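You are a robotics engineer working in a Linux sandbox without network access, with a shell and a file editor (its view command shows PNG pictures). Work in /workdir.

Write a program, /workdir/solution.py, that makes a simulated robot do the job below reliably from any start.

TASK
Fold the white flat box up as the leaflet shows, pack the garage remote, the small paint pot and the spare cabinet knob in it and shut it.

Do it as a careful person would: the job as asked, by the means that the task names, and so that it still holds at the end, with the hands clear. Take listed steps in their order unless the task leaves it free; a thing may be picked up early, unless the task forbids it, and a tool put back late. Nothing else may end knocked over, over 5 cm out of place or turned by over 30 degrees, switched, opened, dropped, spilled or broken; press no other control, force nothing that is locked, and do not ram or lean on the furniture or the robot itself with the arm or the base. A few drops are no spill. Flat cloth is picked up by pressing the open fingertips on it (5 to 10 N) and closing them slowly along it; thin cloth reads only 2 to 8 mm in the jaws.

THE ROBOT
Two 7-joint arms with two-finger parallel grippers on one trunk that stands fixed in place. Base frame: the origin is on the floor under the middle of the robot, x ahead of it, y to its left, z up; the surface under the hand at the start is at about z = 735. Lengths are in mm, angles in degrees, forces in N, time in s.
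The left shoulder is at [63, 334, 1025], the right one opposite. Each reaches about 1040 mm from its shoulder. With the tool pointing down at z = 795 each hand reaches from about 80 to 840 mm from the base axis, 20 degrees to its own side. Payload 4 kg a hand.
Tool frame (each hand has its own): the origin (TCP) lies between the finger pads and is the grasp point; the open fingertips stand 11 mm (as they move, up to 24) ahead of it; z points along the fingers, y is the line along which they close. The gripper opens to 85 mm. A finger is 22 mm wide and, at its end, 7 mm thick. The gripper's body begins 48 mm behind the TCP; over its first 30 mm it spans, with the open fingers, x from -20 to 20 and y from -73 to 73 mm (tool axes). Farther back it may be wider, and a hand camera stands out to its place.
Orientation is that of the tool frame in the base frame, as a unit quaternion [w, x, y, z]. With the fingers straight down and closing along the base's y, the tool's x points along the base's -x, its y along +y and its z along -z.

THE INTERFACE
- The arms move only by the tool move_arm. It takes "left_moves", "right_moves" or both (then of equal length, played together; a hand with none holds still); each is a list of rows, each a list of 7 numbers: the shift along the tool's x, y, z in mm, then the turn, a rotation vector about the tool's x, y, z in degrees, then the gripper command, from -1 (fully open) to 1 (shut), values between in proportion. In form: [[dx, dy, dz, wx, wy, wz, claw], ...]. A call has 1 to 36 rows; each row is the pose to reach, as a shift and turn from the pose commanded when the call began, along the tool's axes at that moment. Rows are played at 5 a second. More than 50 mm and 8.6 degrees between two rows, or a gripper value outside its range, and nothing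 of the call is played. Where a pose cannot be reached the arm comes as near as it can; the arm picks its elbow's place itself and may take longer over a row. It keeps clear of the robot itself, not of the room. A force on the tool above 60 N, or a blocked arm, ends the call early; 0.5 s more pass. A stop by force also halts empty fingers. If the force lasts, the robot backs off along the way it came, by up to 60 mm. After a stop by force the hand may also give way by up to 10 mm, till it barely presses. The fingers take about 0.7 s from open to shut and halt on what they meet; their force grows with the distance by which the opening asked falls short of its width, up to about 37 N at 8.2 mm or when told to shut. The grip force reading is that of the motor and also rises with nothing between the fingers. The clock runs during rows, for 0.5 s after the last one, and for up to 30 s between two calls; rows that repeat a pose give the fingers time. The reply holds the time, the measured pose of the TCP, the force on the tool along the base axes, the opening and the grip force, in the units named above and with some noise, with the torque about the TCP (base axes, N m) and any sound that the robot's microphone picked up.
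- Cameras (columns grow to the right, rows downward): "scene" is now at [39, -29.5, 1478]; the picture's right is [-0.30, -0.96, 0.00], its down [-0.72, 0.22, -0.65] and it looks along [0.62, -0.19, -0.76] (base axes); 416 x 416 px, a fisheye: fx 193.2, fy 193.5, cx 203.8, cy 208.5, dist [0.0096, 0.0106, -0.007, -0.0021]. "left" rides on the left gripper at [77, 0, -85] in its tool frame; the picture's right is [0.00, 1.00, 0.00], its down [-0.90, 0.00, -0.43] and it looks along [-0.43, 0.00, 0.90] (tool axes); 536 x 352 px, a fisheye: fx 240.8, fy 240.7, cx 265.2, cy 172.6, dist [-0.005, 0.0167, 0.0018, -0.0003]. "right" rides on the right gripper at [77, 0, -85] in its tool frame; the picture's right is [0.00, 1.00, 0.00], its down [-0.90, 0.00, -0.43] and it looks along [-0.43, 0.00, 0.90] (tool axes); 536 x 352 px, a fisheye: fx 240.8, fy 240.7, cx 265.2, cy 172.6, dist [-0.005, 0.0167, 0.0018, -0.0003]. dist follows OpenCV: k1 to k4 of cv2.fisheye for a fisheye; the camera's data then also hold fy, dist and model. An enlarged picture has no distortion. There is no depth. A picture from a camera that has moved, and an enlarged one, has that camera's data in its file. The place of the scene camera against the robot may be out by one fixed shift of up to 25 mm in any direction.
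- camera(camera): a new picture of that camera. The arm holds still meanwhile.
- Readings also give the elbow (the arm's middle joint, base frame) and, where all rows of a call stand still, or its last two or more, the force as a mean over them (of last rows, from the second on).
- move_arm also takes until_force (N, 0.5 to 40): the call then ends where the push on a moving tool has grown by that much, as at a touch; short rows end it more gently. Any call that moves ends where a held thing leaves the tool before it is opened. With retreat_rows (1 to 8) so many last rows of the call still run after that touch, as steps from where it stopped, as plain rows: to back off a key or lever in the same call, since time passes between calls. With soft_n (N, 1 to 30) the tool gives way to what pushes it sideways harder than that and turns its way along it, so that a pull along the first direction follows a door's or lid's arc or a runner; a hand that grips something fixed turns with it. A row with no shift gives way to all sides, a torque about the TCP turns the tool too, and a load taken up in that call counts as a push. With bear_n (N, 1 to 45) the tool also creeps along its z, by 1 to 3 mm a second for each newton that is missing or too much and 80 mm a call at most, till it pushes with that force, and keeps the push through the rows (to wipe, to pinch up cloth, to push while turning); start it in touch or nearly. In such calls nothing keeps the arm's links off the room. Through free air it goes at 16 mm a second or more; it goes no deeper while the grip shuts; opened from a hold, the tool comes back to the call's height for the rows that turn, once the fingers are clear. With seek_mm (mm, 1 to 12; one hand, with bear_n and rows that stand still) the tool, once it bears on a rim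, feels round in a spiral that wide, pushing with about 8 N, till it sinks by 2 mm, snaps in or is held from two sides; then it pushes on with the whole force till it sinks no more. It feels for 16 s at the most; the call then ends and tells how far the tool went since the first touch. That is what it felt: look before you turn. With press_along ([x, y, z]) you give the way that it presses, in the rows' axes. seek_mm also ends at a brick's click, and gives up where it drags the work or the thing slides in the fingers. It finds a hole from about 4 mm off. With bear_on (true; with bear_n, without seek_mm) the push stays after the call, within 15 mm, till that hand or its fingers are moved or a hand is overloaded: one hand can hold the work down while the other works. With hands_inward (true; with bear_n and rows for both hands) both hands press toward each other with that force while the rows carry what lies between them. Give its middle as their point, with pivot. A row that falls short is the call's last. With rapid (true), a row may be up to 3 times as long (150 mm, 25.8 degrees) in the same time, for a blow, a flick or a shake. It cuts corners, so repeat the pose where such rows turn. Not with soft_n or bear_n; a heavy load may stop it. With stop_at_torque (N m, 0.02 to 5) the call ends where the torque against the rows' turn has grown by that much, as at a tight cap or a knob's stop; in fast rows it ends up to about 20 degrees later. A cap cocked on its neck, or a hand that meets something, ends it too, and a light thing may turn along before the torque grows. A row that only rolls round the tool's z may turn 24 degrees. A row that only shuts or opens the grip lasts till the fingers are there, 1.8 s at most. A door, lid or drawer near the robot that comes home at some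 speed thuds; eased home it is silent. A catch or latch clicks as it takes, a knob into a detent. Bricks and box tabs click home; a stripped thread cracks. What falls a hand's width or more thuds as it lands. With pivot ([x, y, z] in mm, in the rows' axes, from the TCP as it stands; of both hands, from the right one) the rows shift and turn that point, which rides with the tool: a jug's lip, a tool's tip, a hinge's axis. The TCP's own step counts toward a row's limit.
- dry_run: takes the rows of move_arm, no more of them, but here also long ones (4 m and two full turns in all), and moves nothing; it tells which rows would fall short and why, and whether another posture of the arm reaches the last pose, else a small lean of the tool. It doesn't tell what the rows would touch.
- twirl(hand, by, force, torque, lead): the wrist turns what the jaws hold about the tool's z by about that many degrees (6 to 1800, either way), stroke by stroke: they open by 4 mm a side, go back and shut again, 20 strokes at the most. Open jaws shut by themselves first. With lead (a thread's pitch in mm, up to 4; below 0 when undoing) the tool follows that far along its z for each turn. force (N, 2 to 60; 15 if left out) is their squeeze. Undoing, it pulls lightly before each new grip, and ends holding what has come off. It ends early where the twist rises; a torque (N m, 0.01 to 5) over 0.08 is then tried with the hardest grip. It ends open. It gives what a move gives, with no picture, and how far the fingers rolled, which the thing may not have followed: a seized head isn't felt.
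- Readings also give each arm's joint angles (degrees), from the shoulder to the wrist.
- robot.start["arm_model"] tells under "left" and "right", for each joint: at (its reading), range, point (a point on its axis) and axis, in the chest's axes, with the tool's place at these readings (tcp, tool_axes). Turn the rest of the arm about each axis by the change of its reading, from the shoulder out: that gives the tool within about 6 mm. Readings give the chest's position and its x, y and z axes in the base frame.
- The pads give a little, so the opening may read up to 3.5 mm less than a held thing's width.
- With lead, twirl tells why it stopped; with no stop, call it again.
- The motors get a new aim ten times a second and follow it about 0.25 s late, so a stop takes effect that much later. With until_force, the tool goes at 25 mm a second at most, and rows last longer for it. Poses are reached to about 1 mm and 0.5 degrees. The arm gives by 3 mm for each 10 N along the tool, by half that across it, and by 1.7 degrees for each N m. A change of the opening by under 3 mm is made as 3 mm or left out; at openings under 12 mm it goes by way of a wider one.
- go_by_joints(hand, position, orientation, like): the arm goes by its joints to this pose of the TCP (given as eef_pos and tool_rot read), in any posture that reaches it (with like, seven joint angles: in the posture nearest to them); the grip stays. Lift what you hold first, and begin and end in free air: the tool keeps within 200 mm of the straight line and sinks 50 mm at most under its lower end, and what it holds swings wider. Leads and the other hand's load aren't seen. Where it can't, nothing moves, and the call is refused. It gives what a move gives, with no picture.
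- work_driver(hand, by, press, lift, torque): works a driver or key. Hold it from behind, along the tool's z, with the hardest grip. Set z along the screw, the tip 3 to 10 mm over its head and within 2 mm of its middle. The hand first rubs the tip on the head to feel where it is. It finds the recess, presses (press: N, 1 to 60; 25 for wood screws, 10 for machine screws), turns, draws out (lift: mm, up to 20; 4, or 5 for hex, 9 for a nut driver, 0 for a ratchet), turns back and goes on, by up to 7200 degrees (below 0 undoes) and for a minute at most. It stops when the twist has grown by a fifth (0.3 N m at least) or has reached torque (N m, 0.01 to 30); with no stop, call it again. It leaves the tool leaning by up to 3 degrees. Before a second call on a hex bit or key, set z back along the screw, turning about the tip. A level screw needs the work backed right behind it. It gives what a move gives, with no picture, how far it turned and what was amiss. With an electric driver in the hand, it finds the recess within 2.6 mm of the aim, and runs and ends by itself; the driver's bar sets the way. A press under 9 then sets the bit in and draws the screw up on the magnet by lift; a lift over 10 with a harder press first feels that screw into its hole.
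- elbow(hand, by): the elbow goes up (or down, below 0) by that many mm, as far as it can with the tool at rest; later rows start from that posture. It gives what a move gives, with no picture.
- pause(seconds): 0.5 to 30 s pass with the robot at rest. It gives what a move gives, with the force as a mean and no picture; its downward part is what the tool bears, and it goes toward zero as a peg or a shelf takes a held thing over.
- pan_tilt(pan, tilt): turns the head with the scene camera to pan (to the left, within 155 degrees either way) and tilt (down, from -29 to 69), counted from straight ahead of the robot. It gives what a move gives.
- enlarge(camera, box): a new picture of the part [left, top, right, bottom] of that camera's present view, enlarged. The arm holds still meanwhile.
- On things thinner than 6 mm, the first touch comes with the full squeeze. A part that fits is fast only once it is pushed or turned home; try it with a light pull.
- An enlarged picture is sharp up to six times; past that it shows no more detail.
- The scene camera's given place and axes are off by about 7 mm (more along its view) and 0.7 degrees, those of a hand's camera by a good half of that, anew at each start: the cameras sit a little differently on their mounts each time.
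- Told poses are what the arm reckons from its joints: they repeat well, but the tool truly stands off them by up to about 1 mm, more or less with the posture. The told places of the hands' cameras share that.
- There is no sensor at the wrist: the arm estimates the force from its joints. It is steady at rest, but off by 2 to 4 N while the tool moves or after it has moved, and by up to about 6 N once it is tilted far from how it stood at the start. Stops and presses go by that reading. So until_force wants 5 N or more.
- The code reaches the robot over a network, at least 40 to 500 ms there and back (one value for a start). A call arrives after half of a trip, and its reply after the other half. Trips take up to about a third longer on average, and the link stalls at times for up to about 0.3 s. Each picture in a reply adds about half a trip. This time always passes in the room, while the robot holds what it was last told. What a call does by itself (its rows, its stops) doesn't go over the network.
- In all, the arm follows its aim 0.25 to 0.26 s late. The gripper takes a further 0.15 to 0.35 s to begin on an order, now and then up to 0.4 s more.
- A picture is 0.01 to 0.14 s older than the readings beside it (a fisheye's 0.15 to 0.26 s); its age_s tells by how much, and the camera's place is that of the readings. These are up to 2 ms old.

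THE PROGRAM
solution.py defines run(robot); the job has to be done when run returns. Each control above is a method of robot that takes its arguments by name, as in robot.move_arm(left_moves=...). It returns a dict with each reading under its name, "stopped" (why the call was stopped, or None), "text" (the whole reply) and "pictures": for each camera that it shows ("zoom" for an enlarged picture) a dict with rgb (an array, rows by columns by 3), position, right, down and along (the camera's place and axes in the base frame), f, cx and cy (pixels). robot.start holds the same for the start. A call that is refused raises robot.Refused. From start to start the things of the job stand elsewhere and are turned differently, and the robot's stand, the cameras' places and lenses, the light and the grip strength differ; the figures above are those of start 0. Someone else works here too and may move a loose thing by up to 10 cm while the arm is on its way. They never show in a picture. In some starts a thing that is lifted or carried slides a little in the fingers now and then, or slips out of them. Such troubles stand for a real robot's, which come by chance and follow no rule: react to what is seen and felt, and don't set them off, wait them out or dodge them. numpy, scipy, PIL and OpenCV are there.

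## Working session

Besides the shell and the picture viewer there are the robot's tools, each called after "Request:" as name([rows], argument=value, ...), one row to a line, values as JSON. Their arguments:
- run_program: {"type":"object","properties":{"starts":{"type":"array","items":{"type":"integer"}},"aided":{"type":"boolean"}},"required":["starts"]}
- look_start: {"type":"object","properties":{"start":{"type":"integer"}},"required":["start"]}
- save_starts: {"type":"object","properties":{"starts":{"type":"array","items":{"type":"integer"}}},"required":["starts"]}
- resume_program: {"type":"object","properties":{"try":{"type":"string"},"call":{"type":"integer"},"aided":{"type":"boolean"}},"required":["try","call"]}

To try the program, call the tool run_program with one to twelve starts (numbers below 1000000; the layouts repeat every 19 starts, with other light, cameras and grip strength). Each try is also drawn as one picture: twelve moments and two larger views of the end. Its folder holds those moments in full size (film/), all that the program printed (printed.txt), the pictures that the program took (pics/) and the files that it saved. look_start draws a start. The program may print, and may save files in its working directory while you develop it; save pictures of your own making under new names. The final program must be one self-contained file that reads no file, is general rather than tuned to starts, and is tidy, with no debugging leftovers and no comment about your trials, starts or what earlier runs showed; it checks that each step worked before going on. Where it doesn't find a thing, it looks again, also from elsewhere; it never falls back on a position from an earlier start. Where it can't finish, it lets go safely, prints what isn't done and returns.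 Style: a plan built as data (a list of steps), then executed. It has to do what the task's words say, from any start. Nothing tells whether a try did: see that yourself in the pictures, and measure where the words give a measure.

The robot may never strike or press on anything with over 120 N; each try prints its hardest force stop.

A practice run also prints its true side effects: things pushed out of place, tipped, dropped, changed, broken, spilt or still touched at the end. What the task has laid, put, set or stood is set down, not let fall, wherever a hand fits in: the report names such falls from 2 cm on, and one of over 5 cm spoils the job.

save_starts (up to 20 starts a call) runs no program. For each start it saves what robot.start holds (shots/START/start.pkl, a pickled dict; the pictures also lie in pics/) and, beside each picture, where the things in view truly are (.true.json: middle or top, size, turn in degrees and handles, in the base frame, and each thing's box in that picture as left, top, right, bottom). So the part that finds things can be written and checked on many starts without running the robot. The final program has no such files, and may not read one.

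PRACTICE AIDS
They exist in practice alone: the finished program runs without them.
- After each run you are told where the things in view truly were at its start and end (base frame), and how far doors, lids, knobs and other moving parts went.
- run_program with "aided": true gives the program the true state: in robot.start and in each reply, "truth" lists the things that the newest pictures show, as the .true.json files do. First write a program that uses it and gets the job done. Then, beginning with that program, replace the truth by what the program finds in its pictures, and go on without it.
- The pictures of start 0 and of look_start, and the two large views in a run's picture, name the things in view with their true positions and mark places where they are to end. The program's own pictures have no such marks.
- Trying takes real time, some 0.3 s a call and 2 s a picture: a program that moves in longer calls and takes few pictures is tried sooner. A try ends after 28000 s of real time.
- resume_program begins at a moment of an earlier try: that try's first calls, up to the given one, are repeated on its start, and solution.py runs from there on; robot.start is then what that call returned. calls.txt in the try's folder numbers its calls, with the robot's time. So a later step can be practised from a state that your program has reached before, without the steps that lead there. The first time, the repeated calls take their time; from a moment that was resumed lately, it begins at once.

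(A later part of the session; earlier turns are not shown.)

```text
truly, at the end (base frame, mm): white flat box middle [443.0, 69.0, 736.0], turned -179.0 degrees; garage remote middle [413.0, 45.0, 746.0], turned 90.0 degrees; white flat box inside top [443.0, 68.0, 738.0], turned -179.0 degrees; small paint pot middle [487.0, 62.0, 751.0], turned 33.0 degrees; spare cabinet knob middle [415.0, 109.0, 751.0], turned -180.0 degrees; white flat box wall top middle [442.0, 158.0, 790.0], turned to 89.6 degrees (shut 90.0, open 0.0); white flat box front wall middle [442.0, 161.0, 763.0], turned to 89.5 degrees (shut 90.0, open 0.0); white flat box inner wall middle [442.0, 154.0, 763.0], turned to 89.6 degrees (shut 90.0, open 0.0)
truly, parts that move: white flat box left front ear turns from 90 (shut) to 0 (open) degrees: -0 at the start, -17.4 to 157 on the way, 89.6 at the end; white flat box inner wall turns from 90 (shut) to 0 (open) degrees: -0 at the start, -0 to 107.9 on the way, 89.6 at the end; white flat box wall top turns from 90 (shut) to 0 (open) degrees: -0 at the start, -0.2 to 98.6 on the way, 89.6 at the end; white flat box right back ear turns from 90 (shut) to 0 (open) degrees: 0 at the start, -19.5 to 157 on the way, 89.5 at the end; white flat box front wall turns from 90 (shut) to 0 (open) degrees: -0 at the start, -1 to 90.7 on the way, 89.5 at the end; white flat box back wall turns from 90 (shut) to 0 (open) degrees: -0 at the start, -0.6 to 90.6 on the way, 87.7 at the end; white flat box right side turns from 90 (shut) to 0 (open) degrees: 0 at the start, 0 to 143.1 on the way, 89.7 at the end; white flat box right lid wing turns from 90 (shut) to 0 (open) degrees: 0 at the start, 0 to 153 on the way, 91.2 at the end

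start 29: the program ran to its end; ended at 1355 s after 495 calls; force stops 0; side effects: none; picture: runs/044_start29/film.png
truly, at the start (base frame, mm): white flat box middle [437.0, 45.0, 736.0], turned 170.0 degrees; garage remote middle [383.0, 394.0, 743.0], turned 15.0 degrees; white flat box inside top [437.0, 43.0, 738.0], turned 170.0 degrees; small paint pot middle [572.0, -260.0, 748.0], turned 11.0 degrees; spare cabinet knob middle [286.0, 189.0, 747.0], turned -82.0 degrees; white flat box left back ear middle [528.0, -91.0, 736.0], turned to 0.0 degrees (shut 90.0, open 0.0); white flat box left lid wing middle [497.0, -204.0, 736.0], turned to 0.0 degrees (shut 90.0, open 0.0); white flat box back wall middle [416.0, -72.0, 736.0], turned to -0.0 degrees (shut 90.0, open 0.0); white flat box lid middle [396.0, -183.0, 736.0], turned to 0.0 degrees (shut 90.0, open 0.0); leaflet middle [724.0, 6.0, 868.0], turned -95.0 degrees; white flat box left side middle [548.0, 25.0, 736.0], turned to 0.0 degrees (shut 90.0, open 0.0); white flat box lid flap middle [377.0, -290.0, 736.0], turned to 0.0 degrees (shut 90.0, open 0.0); white flat box right lid wing middle [295.0, -168.0, 736.0], turned to 0.0 degrees (shut 90.0, open 0.0); white flat box right back ear middle [305.0, -51.0, 736.0], turned to 0.0 degrees (shut 90.0, open 0.0); white flat box inner wall middle [468.0, 220.0, 736.0], turned to -0.0 degrees (shut 90.0, open 0.0); white flat box left front ear middle [569.0, 141.0, 736.0], turned to -0.0 degrees (shut 90.0, open 0.0)
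truly, at the end (base frame, mm): white flat box middle [400.0, 64.0, 736.0], turned -178.0 degrees; garage remote middle [370.0, 38.0, 746.0], turned 92.0 degrees; white flat box inside top [400.0, 63.0, 738.0], turned -178.0 degrees; small paint pot middle [443.0, 59.0, 751.0], turned -1.0 degrees; spare cabinet knob middle [369.0, 104.0, 751.0], turned 3.0 degrees; white flat box wall top middle [396.0, 153.0, 790.0], turned to 89.9 degrees (shut 90.0, open 0.0); white flat box front wall middle [396.0, 156.0, 763.0], turned to 89.5 degrees (shut 90.0, open 0.0); white flat box inner wall middle [396.0, 149.0, 763.0], turned to 89.3 degrees (shut 90.0, open 0.0)
truly, parts that move: white flat box left back ear turns from 90 (shut) to 0 (open) degrees: 0 at the start, -18.7 to 156.8 on the way, 89.5 at the end; white flat box left lid wing turns from 90 (shut) to 0 (open) degrees: 0 at the start, 0 to 154.7 on the way, 92.2 at the end; white flat box back wall turns from 90 (shut) to 0 (open) degrees: -0 at the start, -0.6 to 90.6 on the way, 87.7 at the end; white flat box lid turns from 90 (shut) to 0 (open) degrees: 0 at the start, -0.2 to 94.3 on the way, 94.3 at the end; white flat box left side turns from 90 (shut) to 0 (open) degrees: 0 at the start, 0 to 142.9 on the way, 89.6 at the end; white flat box lid flap turns from 90 (shut) to 0 (open) degrees: 0 at the start, 0 to 123 on the way, 85.5 at the end; white flat box right lid wing turns from 90 (shut) to 0 (open) degrees: 0 at the start, 0 to 154.2 on the way, 91.9 at the end; white flat box right back ear turns from 90 (shut) to 0 (open) degrees: 0 at the start, -17.3 to 156.9 on the way, 89.5 at the end

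start 30: the program ran to its end; ended at 1411 s after 497 calls; force stops 0; side effects: none; picture: runs/044_start30/film.png
truly, at the start (base frame, mm): white flat box middle [382.0, 68.0, 736.0], turned -175.0 degrees; garage remote middle [650.0, 413.0, 743.0], turned -136.0 degrees; white flat box inside top [382.0, 67.0, 738.0], turned -175.0 degrees; small paint pot middle [493.0, -424.0, 748.0], turned -170.0 degrees; spare cabinet knob middle [532.0, 368.0, 747.0], turned -172.0 degrees; white flat box left lid wing middle [505.0, -156.0, 736.0], turned to 0.0 degrees (shut 90.0, open 0.0); white flat box left back ear middle [505.0, -38.0, 736.0], turned to 0.0 degrees (shut 90.0, open 0.0); white flat box lid middle [403.0, -162.0, 736.0], turned to 0.0 degrees (shut 90.0, open 0.0); white flat box back wall middle [392.0, -49.0, 736.0], turned to -0.0 degrees (shut 90.0, open 0.0); white flat box left front ear middle [483.0, 196.0, 736.0], turned to -0.0 degrees (shut 90.0, open 0.0); white flat box lid flap middle [412.0, -270.0, 736.0], turned to 0.0 degrees (shut 90.0, open 0.0); white flat box inner wall middle [366.0, 245.0, 736.0], turned to -0.0 degrees (shut 90.0, open 0.0); white flat box wall top middle [368.0, 216.0, 736.0], turned to -0.0 degrees (shut 90.0, open 0.0); white flat box front wall middle [371.0, 186.0, 736.0], turned to -0.0 degrees (shut 90.0, open 0.0); white flat box left side middle [494.0, 79.0, 736.0], turned to 0.0 degrees (shut 90.0, open 0.0); white flat box right lid wing middle [300.0, -175.0, 736.0], turned to 0.0 degrees (shut 90.0, open 0.0)
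truly, at the end (base frame, mm): white flat box middle [370.0, 66.0, 736.0], turned -178.0 degrees; garage remote middle [340.0, 42.0, 746.0], turned 92.0 degrees; small paint pot middle [415.0, 61.0, 751.0], turned -167.0 degrees; spare cabinet knob middle [339.0, 109.0, 751.0], turned -88.0 degrees; white flat box wall top middle [367.0, 155.0, 790.0], turned to 89.4 degrees (shut 90.0, open 0.0); white flat box front wall middle [367.0, 158.0, 763.0], turned to 89.5 degrees (shut 90.0, open 0.0); white flat box left front ear middle [424.0, 157.0, 763.0], turned to 89.6 degrees (shut 90.0, open 0.0); white flat box inner wall middle [367.0, 151.0, 763.0], turned to 89.8 degrees (shut 90.0, open 0.0)
truly, parts that move: white flat box left lid wing turns from 90 (shut) to 0 (open) degrees: 0 at the start, 0 to 154.4 on the way, 92.4 at the end; white flat box left back ear turns from 90 (shut) to 0 (open) degrees: 0 at the start, -14.6 to 156.6 on the way, 91.5 at the end; white flat box lid turns from 90 (shut) to 0 (open) degrees: 0 at the start, 0 to 94.2 on the way, 94.2 at the end; white flat box back wall turns from 90 (shut) to 0 (open) degrees: -0 at the start, -0.8 to 90.6 on the way, 87.9 at the end; white flat box left front ear turns from 90 (shut) to 0 (open) degrees: -0 at the start, -14.7 to 157.9 on the way, 89.6 at the end; white flat box lid flap turns from 90 (shut) to 0 (open) degrees: 0 at the start, 0 to 127.5 on the way, 85.6 at the end; white flat box inner wall turns from 90 (shut) to 0 (open) degrees: -0 at the start, -0 to 109.6 on the way, 89.8 at the end; white flat box wall top turns from 90 (shut) to 0 (open) degrees: -0 at the start, -0.2 to 98.6 on the way, 89.4 at the end
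pack the spare cabinet knob: the spare cabinet knob is not in the fingers

start 36: the program ran to its end; ended at 1279 s after 505 calls; force stops 0; side effects: none; picture: runs/044_start36/film.png
truly, at the start (base frame, mm): white flat box middle [440.0, -1.0, 736.0], turned 148.0 degrees; garage remote middle [622.0, 358.0, 743.0], turned 147.0 degrees; white flat box inside top [439.0, -2.0, 738.0], turned 148.0 degrees; small paint pot middle [435.0, -384.0, 748.0], turned 41.0 degrees; spare cabinet knob middle [394.0, 300.0, 747.0], turned 84.0 degrees; white flat box left back ear middle [474.0, -160.0, 736.0], turned to 0.0 degrees (shut 90.0, open 0.0); white flat box right front ear middle [406.0, 158.0, 736.0], turned to -0.0 degrees (shut 90.0, open 0.0); white flat box inner wall middle [533.0, 150.0, 736.0], turned to -0.0 degrees (shut 90.0, open 0.0); leaflet middle [732.0, -84.0, 868.0], turned -90.0 degrees; white flat box left side middle [536.0, -61.0, 736.0], turned to 0.0 degrees (shut 90.0, open 0.0); white flat box wall top middle [518.0, 125.0, 736.0], turned to -0.0 degrees (shut 90.0, open 0.0); white flat box left lid wing middle [404.0, -255.0, 736.0], turned to 0.0 degrees (shut 90.0, open 0.0); white flat box front wall middle [502.0, 100.0, 736.0], turned to -0.0 degrees (shut 90.0, open 0.0); white flat box back wall middle [378.0, -102.0, 736.0], turned to -0.0 degrees (shut 90.0, open 0.0); white flat box lid middle [318.0, -198.0, 736.0], turned to 0.0 degrees (shut 90.0, open 0.0); white flat box right side middle [344.0, 59.0, 736.0], turned to 0.0 degrees (shut 90.0, open 0.0)
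truly, at the end (base frame, mm): white flat box middle [420.0, 69.0, 736.0], turned -179.0 degrees; garage remote middle [392.0, 45.0, 746.0], turned 90.0 degrees; white flat box inside top [420.0, 67.0, 738.0], turned -179.0 degrees; small paint pot middle [466.0, 61.0, 751.0], turned 56.0 degrees; spare cabinet knob middle [392.0, 107.0, 751.0], turned 0.0 degrees; white flat box wall top middle [419.0, 158.0, 789.0], turned to 90.8 degrees (shut 90.0, open 0.0); white flat box front wall middle [419.0, 161.0, 763.0], turned to 89.5 degrees (shut 90.0, open 0.0); white flat box inner wall middle [419.0, 154.0, 763.0], turned to 88.5 degrees (shut 90.0, open 0.0)
truly, parts that move: white flat box left back ear turns from 90 (shut) to 0 (open) degrees: 0 at the start, -19.6 to 158 on the way, 89.5 at the end; white flat box right front ear turns from 90 (shut) to 0 (open) degrees: -0 at the start, -18 to 156.5 on the way, 89.6 at the end; white flat box inner wall turns from 90 (shut) to 0 (open) degrees: -0 at the start, -0 to 109.1 on the way, 88.5 at the end; white flat box left side turns from 90 (shut) to 0 (open) degrees: 0 at the start, 0 to 143.2 on the way, 89.7 at the end; white flat box wall top turns from 90 (shut) to 0 (open) degrees: -0 at the start, -0.2 to 98.7 on the way, 90.8 at the end; white flat box left lid wing turns from 90 (shut) to 0 (open) degrees: 0 at the start, 0 to 154.1 on the way, 91.6 at the end; white flat box front wall turns from 90 (shut) to 0 (open) degrees: -0 at the start, -0.8 to 90.7 on the way, 89.5 at the end; white flat box back wall turns from 90 (shut) to 0 (open) degrees: -0 at the start, -0.1 to 90.6 on the way, 87.8 at the end
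make room round the blank: the small paint pot is not in the fingers

start 26: the program ran to its end; ended at 1381 s after 498 calls; force stops 0; side effects: none; picture: runs/044_start26/film.png
truly, at the start (base frame, mm): white flat box middle [441.0, 191.0, 736.0], turned -148.0 degrees; garage remote middle [533.0, 434.0, 743.0], turned -67.0 degrees; white flat box inside top [442.0, 189.0, 738.0], turned -148.0 degrees; small paint pot middle [634.0, -267.0, 748.0], turned 169.0 degrees; spare cabinet knob middle [621.0, 349.0, 747.0], turned -132.0 degrees; white flat box right lid wing middle [477.0, -63.0, 736.0], turned to 0.0 degrees (shut 90.0, open 0.0); white flat box right back ear middle [407.0, 31.0, 736.0], turned to 0.0 degrees (shut 90.0, open 0.0); white flat box lid middle [563.0, -6.0, 736.0], turned to 0.0 degrees (shut 90.0, open 0.0); white flat box back wall middle [503.0, 90.0, 736.0], turned to -0.0 degrees (shut 90.0, open 0.0); white flat box lid flap middle [620.0, -98.0, 736.0], turned to 0.0 degrees (shut 90.0, open 0.0); white flat box right side middle [345.0, 131.0, 736.0], turned to 0.0 degrees (shut 90.0, open 0.0); white flat box left lid wing middle [652.0, 45.0, 736.0], turned to 0.0 degrees (shut 90.0, open 0.0); white flat box left back ear middle [599.0, 150.0, 736.0], turned to 0.0 degrees (shut 90.0, open 0.0); white flat box left front ear middle [475.0, 350.0, 736.0], turned to -0.0 degrees (shut 90.0, open 0.0); white flat box inner wall middle [347.0, 341.0, 736.0], turned to -0.0 degrees (shut 90.0, open 0.0); white flat box wall top middle [363.0, 316.0, 736.0], turned to -0.0 degrees (shut 90.0, open 0.0)
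truly, at the end (base frame, mm): white flat box middle [451.0, 74.0, 736.0], turned 180.0 degrees; garage remote middle [422.0, 51.0, 746.0], turned -90.0 degrees; white flat box inside top [451.0, 73.0, 738.0], turned 180.0 degrees; small paint pot middle [496.0, 68.0, 751.0], turned 169.0 degrees; spare cabinet knob middle [423.0, 115.0, 751.0], turned 180.0 degrees; white flat box wall top middle [452.0, 163.0, 790.0], turned to 89.3 degrees (shut 90.0, open 0.0); white flat box front wall middle [452.0, 166.0, 763.0], turned to 89.5 degrees (shut 90.0, open 0.0); white flat box inner wall middle [452.0, 159.0, 763.0], turned to 89.9 degrees (shut 90.0, open 0.0)
truly, parts that move: white flat box right lid wing turns from 90 (shut) to 0 (open) degrees: 0 at the start, 0 to 153.2 on the way, 91.5 at the end; white flat box right back ear turns from 90 (shut) to 0 (open) degrees: 0 at the start, -14.4 to 156 on the way, 89.6 at the end; white flat box lid turns from 90 (shut) to 0 (open) degrees: 0 at the start, -0.1 to 94.2 on the way, 94.2 at the end; white flat box back wall turns from 90 (shut) to 0 (open) degrees: -0 at the start, -1.3 to 90.5 on the way, 87.7 at the end; white flat box lid flap turns from 90 (shut) to 0 (open) degrees: 0 at the start, 0 to 125.7 on the way, 85.6 at the end; white flat box right side turns from 90 (shut) to 0 (open) degrees: 0 at the start, 0 to 141.6 on the way, 89.6 at the end; white flat box left lid wing turns from 90 (shut) to 0 (open) degrees: 0 at the start, 0 to 154.1 on the way, 91.7 at the end; white flat box left back ear turns from 90 (shut) to 0 (open) degrees: 0 at the start, -12.9 to 156.2 on the way, 89.6 at the end

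start 34: the program ran to its end; ended at 1273 s after 463 calls; force stops 0; side effects: none; picture: runs/044_start34/film.png
truly, at the start (base frame, mm): white flat box middle [585.0, 58.0, 736.0], turned 164.0 degrees; garage remote middle [617.0, 343.0, 743.0], turned -84.0 degrees; white flat box inside top [585.0, 57.0, 738.0], turned 164.0 degrees; small paint pot middle [762.0, -371.0, 748.0], turned -43.0 degrees; spare cabinet knob middle [479.0, 293.0, 747.0], turned -118.0 degrees; white flat box right front ear middle [509.0, 203.0, 736.0], turned to -0.0 degrees (shut 90.0, open 0.0); white flat box inner wall middle [634.0, 229.0, 736.0], turned to -0.0 degrees (shut 90.0, open 0.0); white flat box wall top middle [626.0, 201.0, 736.0], turned to -0.0 degrees (shut 90.0, open 0.0); white flat box front wall middle [618.0, 172.0, 736.0], turned to -0.0 degrees (shut 90.0, open 0.0); white flat box right lid wing middle [422.0, -139.0, 736.0], turned to 0.0 degrees (shut 90.0, open 0.0); white flat box right back ear middle [444.0, -23.0, 736.0], turned to 0.0 degrees (shut 90.0, open 0.0); white flat box lid middle [522.0, -164.0, 736.0], turned to 0.0 degrees (shut 90.0, open 0.0); white flat box back wall middle [553.0, -55.0, 736.0], turned to -0.0 degrees (shut 90.0, open 0.0); white flat box right side middle [476.0, 90.0, 736.0], turned to 0.0 degrees (shut 90.0, open 0.0); white flat box lid flap middle [492.0, -268.0, 736.0], turned to 0.0 degrees (shut 90.0, open 0.0); white flat box left lid wing middle [619.0, -196.0, 736.0], turned to 0.0 degrees (shut 90.0, open 0.0)
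truly, at the end (base frame, mm): white flat box middle [477.0, 73.0, 736.0], turned 180.0 degrees; garage remote middle [448.0, 49.0, 746.0], turned -90.0 degrees; white flat box inside top [477.0, 71.0, 738.0], turned 180.0 degrees; small paint pot middle [522.0, 66.0, 751.0], turned 76.0 degrees; spare cabinet knob middle [449.0, 115.0, 751.0], turned 179.0 degrees; white flat box wall top middle [478.0, 161.0, 790.0], turned to 87.7 degrees (shut 90.0, open 0.0); white flat box front wall middle [478.0, 165.0, 763.0], turned to 89.5 degrees (shut 90.0, open 0.0); white flat box inner wall middle [478.0, 158.0, 764.0], turned to 91.5 degrees (shut 90.0, open 0.0)
truly, parts that move: white flat box right front ear turns from 90 (shut) to 0 (open) degrees: -0 at the start, -18 to 157.3 on the way, 89.6 at the end; white flat box inner wall turns from 90 (shut) to 0 (open) degrees: -0 at the start, -0 to 108.5 on the way, 91.5 at the end; white flat box wall top turns from 90 (shut) to 0 (open) degrees: -0 at the start, -0.2 to 98.4 on the way, 87.7 at the end; white flat box front wall turns from 90 (shut) to 0 (open) degrees: -0 at the start, -0.1 to 90.7 on the way, 89.5 at the end; white flat box right lid wing turns from 90 (shut) to 0 (open) degrees: 0 at the start, 0 to 153.4 on the way, 91.6 at the end; white flat box right back ear turns from 90 (shut) to 0 (open) degrees: 0 at the start, -18 to 156.1 on the way, 89.5 at the end; white flat box lid turns from 90 (shut) to 0 (open) degrees: 0 at the start, 0 to 94.2 on the way, 94.2 at the end; white flat box back wall turns from 90 (shut) to 0 (open) degrees: -0 at the start, -1.8 to 90.6 on the way, 87.7 at the end

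start 37: the program ran to its end; ended at 1233 s after 468 calls; force stops 0; side effects: none; picture: runs/044_start37/film.png
truly, at the start (base frame, mm): white flat box middle [452.0, 52.0, 736.0], turned 162.0 degrees; garage remote middle [633.0, 207.0, 743.0], turned 167.0 degrees; white flat box inside top [452.0, 50.0, 738.0], turned 162.0 degrees; small paint pot middle [598.0, -380.0, 748.0], turned -122.0 degrees; spare cabinet knob middle [539.0, 378.0, 747.0], turned 25.0 degrees; white flat box left back ear middle [522.0, -95.0, 736.0], turned to 0.0 degrees (shut 90.0, open 0.0); white flat box inner wall middle [508.0, 221.0, 736.0], turned to -0.0 degrees (shut 90.0, open 0.0); white flat box wall top middle [499.0, 193.0, 736.0], turned to -0.0 degrees (shut 90.0, open 0.0); leaflet middle [753.0, -82.0, 868.0], turned -82.0 degrees; white flat box front wall middle [489.0, 164.0, 736.0], turned to -0.0 degrees (shut 90.0, open 0.0); white flat box left lid wing middle [475.0, -203.0, 736.0], turned to 0.0 degrees (shut 90.0, open 0.0); white flat box right front ear middle [382.0, 199.0, 736.0], turned to -0.0 degrees (shut 90.0, open 0.0); white flat box back wall middle [415.0, -60.0, 736.0], turned to -0.0 degrees (shut 90.0, open 0.0); white flat box left side middle [559.0, 16.0, 736.0], turned to 0.0 degrees (shut 90.0, open 0.0); white flat box lid middle [379.0, -167.0, 736.0], turned to 0.0 degrees (shut 90.0, open 0.0); white flat box left front ear middle [596.0, 128.0, 736.0], turned to -0.0 degrees (shut 90.0, open 0.0)
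truly, at the end (base frame, mm): white flat box middle [411.0, 68.0, 736.0], turned -180.0 degrees; garage remote middle [381.0, 44.0, 746.0], turned 90.0 degrees; white flat box inside top [411.0, 67.0, 738.0], turned -180.0 degrees; small paint pot middle [455.0, 61.0, 751.0], turned -122.0 degrees; spare cabinet knob middle [383.0, 110.0, 751.0], turned 90.0 degrees; white flat box wall top middle [411.0, 157.0, 790.0], turned to 89.3 degrees (shut 90.0, open 0.0); white flat box front wall middle [411.0, 160.0, 763.0], turned to 89.5 degrees (shut 90.0, open 0.0); white flat box inner wall middle [411.0, 153.0, 763.0], turned to 89.9 degrees (shut 90.0, open 0.0)
truly, parts that move: white flat box left back ear turns from 90 (shut) to 0 (open) degrees: 0 at the start, -19.1 to 157.4 on the way, 89.5 at the end; white flat box inner wall turns from 90 (shut) to 0 (open) degrees: -0 at the start, -0 to 107.8 on the way, 89.9 at the end; white flat box wall top turns from 90 (shut) to 0 (open) degrees: -0 at the start, -0.1 to 98.7 on the way, 89.3 at the end; white flat box front wall turns from 90 (shut) to 0 (open) degrees: -0 at the start, -1.2 to 90.8 on the way, 89.5 at the end; white flat box left lid wing turns from 90 (shut) to 0 (open) degrees: 0 at the start, 0 to 153.4 on the way, 91.7 at the end; white flat box right front ear turns from 90 (shut) to 0 (open) degrees: -0 at the start, -17.3 to 157.5 on the way, 89.6 at the end; white flat box back wall turns from 90 (shut) to 0 (open) degrees: -0 at the start, -1.2 to 90.6 on the way, 87.9 at the end; white flat box left side turns from 90 (shut) to 0 (open) degrees: 0 at the start, 0 to 143 on the way, 89.6 at the end

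start 35: the program ran to its end; ended at 1458 s after 484 calls; force stops 0; side effects: none; picture: runs/044_start35/film.png
truly, at the start (base frame, mm): white flat box middle [500.0, 72.0, 736.0], turned -157.0 degrees; garage remote middle [417.0, 379.0, 743.0], turned -51.0 degrees; white flat box inside top [500.0, 70.0, 738.0], turned -157.0 degrees; small paint pot middle [539.0, -398.0, 748.0], turned -84.0 degrees; spare cabinet knob middle [551.0, 333.0, 747.0], turned 60.0 degrees; white flat box right lid wing middle [496.0, -185.0, 736.0], turned to 0.0 degrees (shut 90.0, open 0.0); white flat box lid middle [590.0, -141.0, 736.0], turned to 0.0 degrees (shut 90.0, open 0.0); white flat box back wall middle [546.0, -37.0, 736.0], turned to -0.0 degrees (shut 90.0, open 0.0); white flat box right back ear middle [441.0, -81.0, 736.0], turned to 0.0 degrees (shut 90.0, open 0.0); white flat box lid flap middle [632.0, -241.0, 736.0], turned to 0.0 degrees (shut 90.0, open 0.0); white flat box left lid wing middle [686.0, -105.0, 736.0], turned to 0.0 degrees (shut 90.0, open 0.0); white flat box inner wall middle [430.0, 235.0, 736.0], turned to -0.0 degrees (shut 90.0, open 0.0); white flat box left back ear middle [649.0, 7.0, 736.0], turned to 0.0 degrees (shut 90.0, open 0.0); white flat box wall top middle [442.0, 208.0, 736.0], turned to -0.0 degrees (shut 90.0, open 0.0); white flat box left front ear middle [558.0, 224.0, 736.0], turned to -0.0 degrees (shut 90.0, open 0.0); white flat box front wall middle [453.0, 180.0, 736.0], turned to -0.0 degrees (shut 90.0, open 0.0)
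truly, at the end (base frame, mm): white flat box middle [443.0, 71.0, 736.0], turned -180.0 degrees; garage remote middle [414.0, 47.0, 746.0], turned -90.0 degrees; white flat box inside top [443.0, 69.0, 738.0], turned -180.0 degrees; small paint pot middle [487.0, 63.0, 751.0], turned -83.0 degrees; spare cabinet knob middle [414.0, 111.0, 751.0], turned 0.0 degrees; white flat box wall top middle [443.0, 160.0, 790.0], turned to 89.6 degrees (shut 90.0, open 0.0); white flat box front wall middle [443.0, 163.0, 763.0], turned to 89.5 degrees (shut 90.0, open 0.0); white flat box inner wall middle [443.0, 156.0, 763.0], turned to 89.7 degrees (shut 90.0, open 0.0)
truly, parts that move: white flat box right lid wing turns from 90 (shut) to 0 (open) degrees: 0 at the start, 0 to 154 on the way, 91.8 at the end; white flat box lid turns from 90 (shut) to 0 (open) degrees: 0 at the start, -0.1 to 94.4 on the way, 94.4 at the end; white flat box back wall turns from 90 (shut) to 0 (open) degrees: -0 at the start, -0.9 to 90.6 on the way, 87.8 at the end; white flat box right back ear turns from 90 (shut) to 0 (open) degrees: 0 at the start, -21.4 to 157.2 on the way, 89.6 at the end; white flat box lid flap turns from 90 (shut) to 0 (open) degrees: 0 at the start, 0 to 123.2 on the way, 85.4 at the end; white flat box left lid wing turns from 90 (shut) to 0 (open) degrees: 0 at the start, 0 to 155.2 on the way, 92.2 at the end; white flat box inner wall turns from 90 (shut) to 0 (open) degrees: -0 at the start, -0 to 107.4 on the way, 89.7 at the end; white flat box left back ear turns from 90 (shut) to 0 (open) degrees: 0 at the start, -19.4 to 157.3 on the way, 89.6 at the end
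raise the front wall and roll the inner wall home: the front wall is not seen

start 28: the program ran to its end; ended at 1205 s after 461 calls; force stops 0; side effects: none; picture: runs/044_start28/film.png
truly, at the start (base frame, mm): white flat box middle [468.0, 171.0, 736.0], turned 179.0 degrees; garage remote middle [356.0, 446.0, 743.0], turned -102.0 degrees; white flat box inside top [468.0, 169.0, 738.0], turned 179.0 degrees; small paint pot middle [720.0, -228.0, 748.0], turned -48.0 degrees; spare cabinet knob middle [533.0, 563.0, 747.0], turned 33.0 degrees; white flat box right lid wing middle [360.0, -62.0, 736.0], turned to 0.0 degrees (shut 90.0, open 0.0); white flat box right back ear middle [353.0, 56.0, 736.0], turned to 0.0 degrees (shut 90.0, open 0.0); white flat box lid middle [463.0, -60.0, 736.0], turned to 0.0 degrees (shut 90.0, open 0.0); white flat box back wall middle [466.0, 53.0, 736.0], turned to -0.0 degrees (shut 90.0, open 0.0); white flat box right side middle [355.0, 173.0, 736.0], turned to 0.0 degrees (shut 90.0, open 0.0); white flat box lid flap middle [461.0, -169.0, 736.0], turned to 0.0 degrees (shut 90.0, open 0.0); white flat box inner wall middle [472.0, 348.0, 736.0], turned to -0.0 degrees (shut 90.0, open 0.0); white flat box left lid wing middle [566.0, -66.0, 736.0], turned to 0.0 degrees (shut 90.0, open 0.0); white flat box left back ear middle [579.0, 51.0, 736.0], turned to 0.0 degrees (shut 90.0, open 0.0); white flat box wall top middle [471.0, 319.0, 736.0], turned to -0.0 degrees (shut 90.0, open 0.0); white flat box front wall middle [471.0, 289.0, 736.0], turned to -0.0 degrees (shut 90.0, open 0.0)
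truly, at the end (base frame, mm): white flat box middle [436.0, 67.0, 736.0], turned -179.0 degrees; garage remote middle [407.0, 44.0, 746.0], turned -89.0 degrees; white flat box inside top [436.0, 66.0, 738.0], turned -179.0 degrees; small paint pot middle [481.0, 60.0, 751.0], turned -62.0 degrees; spare cabinet knob middle [406.0, 109.0, 750.0], turned -89.0 degrees; white flat box wall top middle [435.0, 156.0, 790.0], turned to 90.2 degrees (shut 90.0, open 0.0); white flat box front wall middle [435.0, 159.0, 763.0], turned to 89.5 degrees (shut 90.0, open 0.0); white flat box inner wall middle [435.0, 152.0, 763.0], turned to 89.1 degrees (shut 90.0, open 0.0)
truly, parts that move: white flat box right lid wing turns from 90 (shut) to 0 (open) degrees: 0 at the start, 0 to 152.8 on the way, 91.4 at the end; white flat box right back ear turns from 90 (shut) to 0 (open) degrees: 0 at the start, -18.4 to 157 on the way, 90.6 at the end; white flat box lid turns from 90 (shut) to 0 (open) degrees: 0 at the start, -0.1 to 94.2 on the way, 94.2 at the end; white flat box back wall turns from 90 (shut) to 0 (open) degrees: -0 at the start, -0.8 to 90.6 on the way, 87.8 at the end; white flat box right side turns from 90 (shut) to 0 (open) degrees: 0 at the start, 0 to 142.8 on the way, 89.7 at the end; white flat box lid flap turns from 90 (shut) to 0 (open) degrees: 0 at the start, 0 to 123.9 on the way, 85.6 at the end; white flat box inner wall turns from 90 (shut) to 0 (open) degrees: -0 at the start, -0 to 107.7 on the way, 89.1 at the end; white flat box left lid wing turns from 90 (shut) to 0 (open) degrees: 0 at the start, 0 to 153.6 on the way, 91.9 at the end
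pack the spare cabinet knob: the spare cabinet knob is not in the fingers
```

```bash
cd /workdir; grep -H "DROPPING\|PRINT" runs/044*/log.txt | cut -c1-170; for s in 22 30 28; do grep -B9 "PRINT pack" runs/044_start$s/log.txt | cut -c1-170; echo; done; grep -B7 -A6 "PRINT raise the front" runs/044_start35/log.txt | cut -c1-170
```

```text
runs/044_start22/log.txt:PRINT pack the spare cabinet knob: the spare cabinet knob is not in the fingers
runs/044_start28/log.txt:DROPPING spare cabinet knob
runs/044_start28/log.txt:PRINT pack the spare cabinet knob: the spare cabinet knob is not in the fingers
runs/044_start30/log.txt:PRINT pack the spare cabinet knob: the spare cabinet knob is not in the fingers
runs/044_start35/log.txt:PRINT raise the front wall and roll the inner wall home: the front wall is not seen
runs/044_start36/log.txt:PRINT make room round the blank: the small paint pot is not in the fingers
  [418] see_thing.travel L(-23.6,383.5,119.1) g85 F(-0,1,-1)
  [419] see_thing.hand_view
  [421] travel.travel L(10.6,396.0,73.5) g56 F(-0,1,-2)
  [422] pack.pick_up L(10.7,395.8,13.7) g56 F(-3,-0,-2)
  [423] pack.pick_up L(10.7,395.9,9.8) g30 F(-2,0,-2)
  [424] pick_up.rise L(11.0,395.9,21.7) g30 F(0,0,-1) knob(457,462,760 y-19 t0)
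  [425] carry.carry L(-1.0,182.7,43.4) g0 F(-1,1,-0) knob(391,294,750 y-159 t89) ## stopped in row 13 (left hand): the held thing left the tool; the commanded pose is now
  [426] carry.carry L(-1.1,182.8,43.4) g0 F(-1,1,-0) R(-60.6,-527.0,303.0) g46 F(0,-1,1)
  [427] check_hold.rise L(-1.5,183.1,114.4) g0 F(-1,1,-1)
PRINT pack the spare cabinet knob: the spare cabinet knob is not in the fingers

STEP 16 pack the spare cabinet knob @432 t=1160.3
SURVEY [435] knob(527,367)
  [436] see_thing.travel L(133.5,292.7,119.4) g85 F(-2,-1,-1)
  [437] see_thing.hand_view
  [439] travel.travel L(172.3,295.7,74.2) g56 F(-2,1,0)
  [440] pack.pick_up L(172.0,295.8,13.8) g56 F(-2,2,1) knob(494,445,748 y-173 t0)
  [441] pack.pick_up L(172.1,295.4,9.7) g0 F(-2,2,1)
  [442] pick_up.rise L(172.8,295.1,21.9) g0 F(-1,1,-1)
  [443] check_hold.rise L(172.6,294.9,91.5) g0 F(-1,1,3)
PRINT pack the spare cabinet knob: the spare cabinet knob is not in the fingers

  [400] pack.pick_up L(104.3,492.2,13.4) g56 F(2,1,1)
  [401] pack.pick_up L(104.2,492.0,9.7) g30 F(2,1,1)
  [402] pick_up.rise L(104.8,492.0,22.2) g30 F(0,-2,-3) knob(533,563,760 y33 t0)
  [403] carry.carry L(12.6,201.6,43.8) g30 F(0,0,-1) knob(445,272,782 y73 t0)
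  [404] carry.carry L(0.3,165.3,43.9) g30 F(1,0,-0) knob(433,235,782 y79 t0)
  [405] carry.carry L(-19.9,77.5,81.7) g30 F(-0,1,-2) knob(414,147,820 y90 t0)
DROPPING spare cabinet knob
  [406] pack.carry L(-19.9,77.4,111.7) g0 F(3,1,-2) knob(429,106,750 y-81 t180)
  [407] check_hold.rise L(-19.6,77.9,182.1) g0 F(0,-0,-1)
PRINT pack the spare cabinet knob: the spare cabinet knob is not in the fingers

  [279] hold.press L(-0.3,87.5,56.3) g0 F(-1,1,8) WT=81 IW=98 ## heard: click, click
  [280] hold.press L(-0.4,86.7,55.5) g0 F(-6,2,28) WT=87 IW=92
  [281] hold.press L(-0.5,86.7,55.3) g0 F(-1,1,31) WT=89 IW=90
  [282] unhold.ease_off L(-0.8,87.2,57.8) g0 F(1,-0,1)
  [283] unhold.rise L(-1.4,86.9,88.3) g0 F(-0,-1,1)
  [284] park.travel L(-53.7,388.7,303.3) g46 F(-0,-1,0)
LOOK [286] at(438.0,71.4,0.8) err(-1.0,-0.6,-0.2) FW=90.0/90
PRINT raise the front wall and roll the inner wall home: the front wall is not seen
LOOK [288] at(438.0,71.5,0.8) err(-1.0,-0.5,-0.2)
STEP 10 raise the back wall and the lid @288 t=849.4
  [289] travel.travel L(-0.6,-29.3,30.6) g0 F(0,-1,1)
  [290] hold.press L(0.0,-30.4,9.7) g0 F(2,-1,0)
  [291] hold.press L(-0.1,-30.6,3.7) g0 F(3,-0,2)
  [292] hold.press L(0.0,-30.6,2.8) g0 F(-2,2,25)
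```

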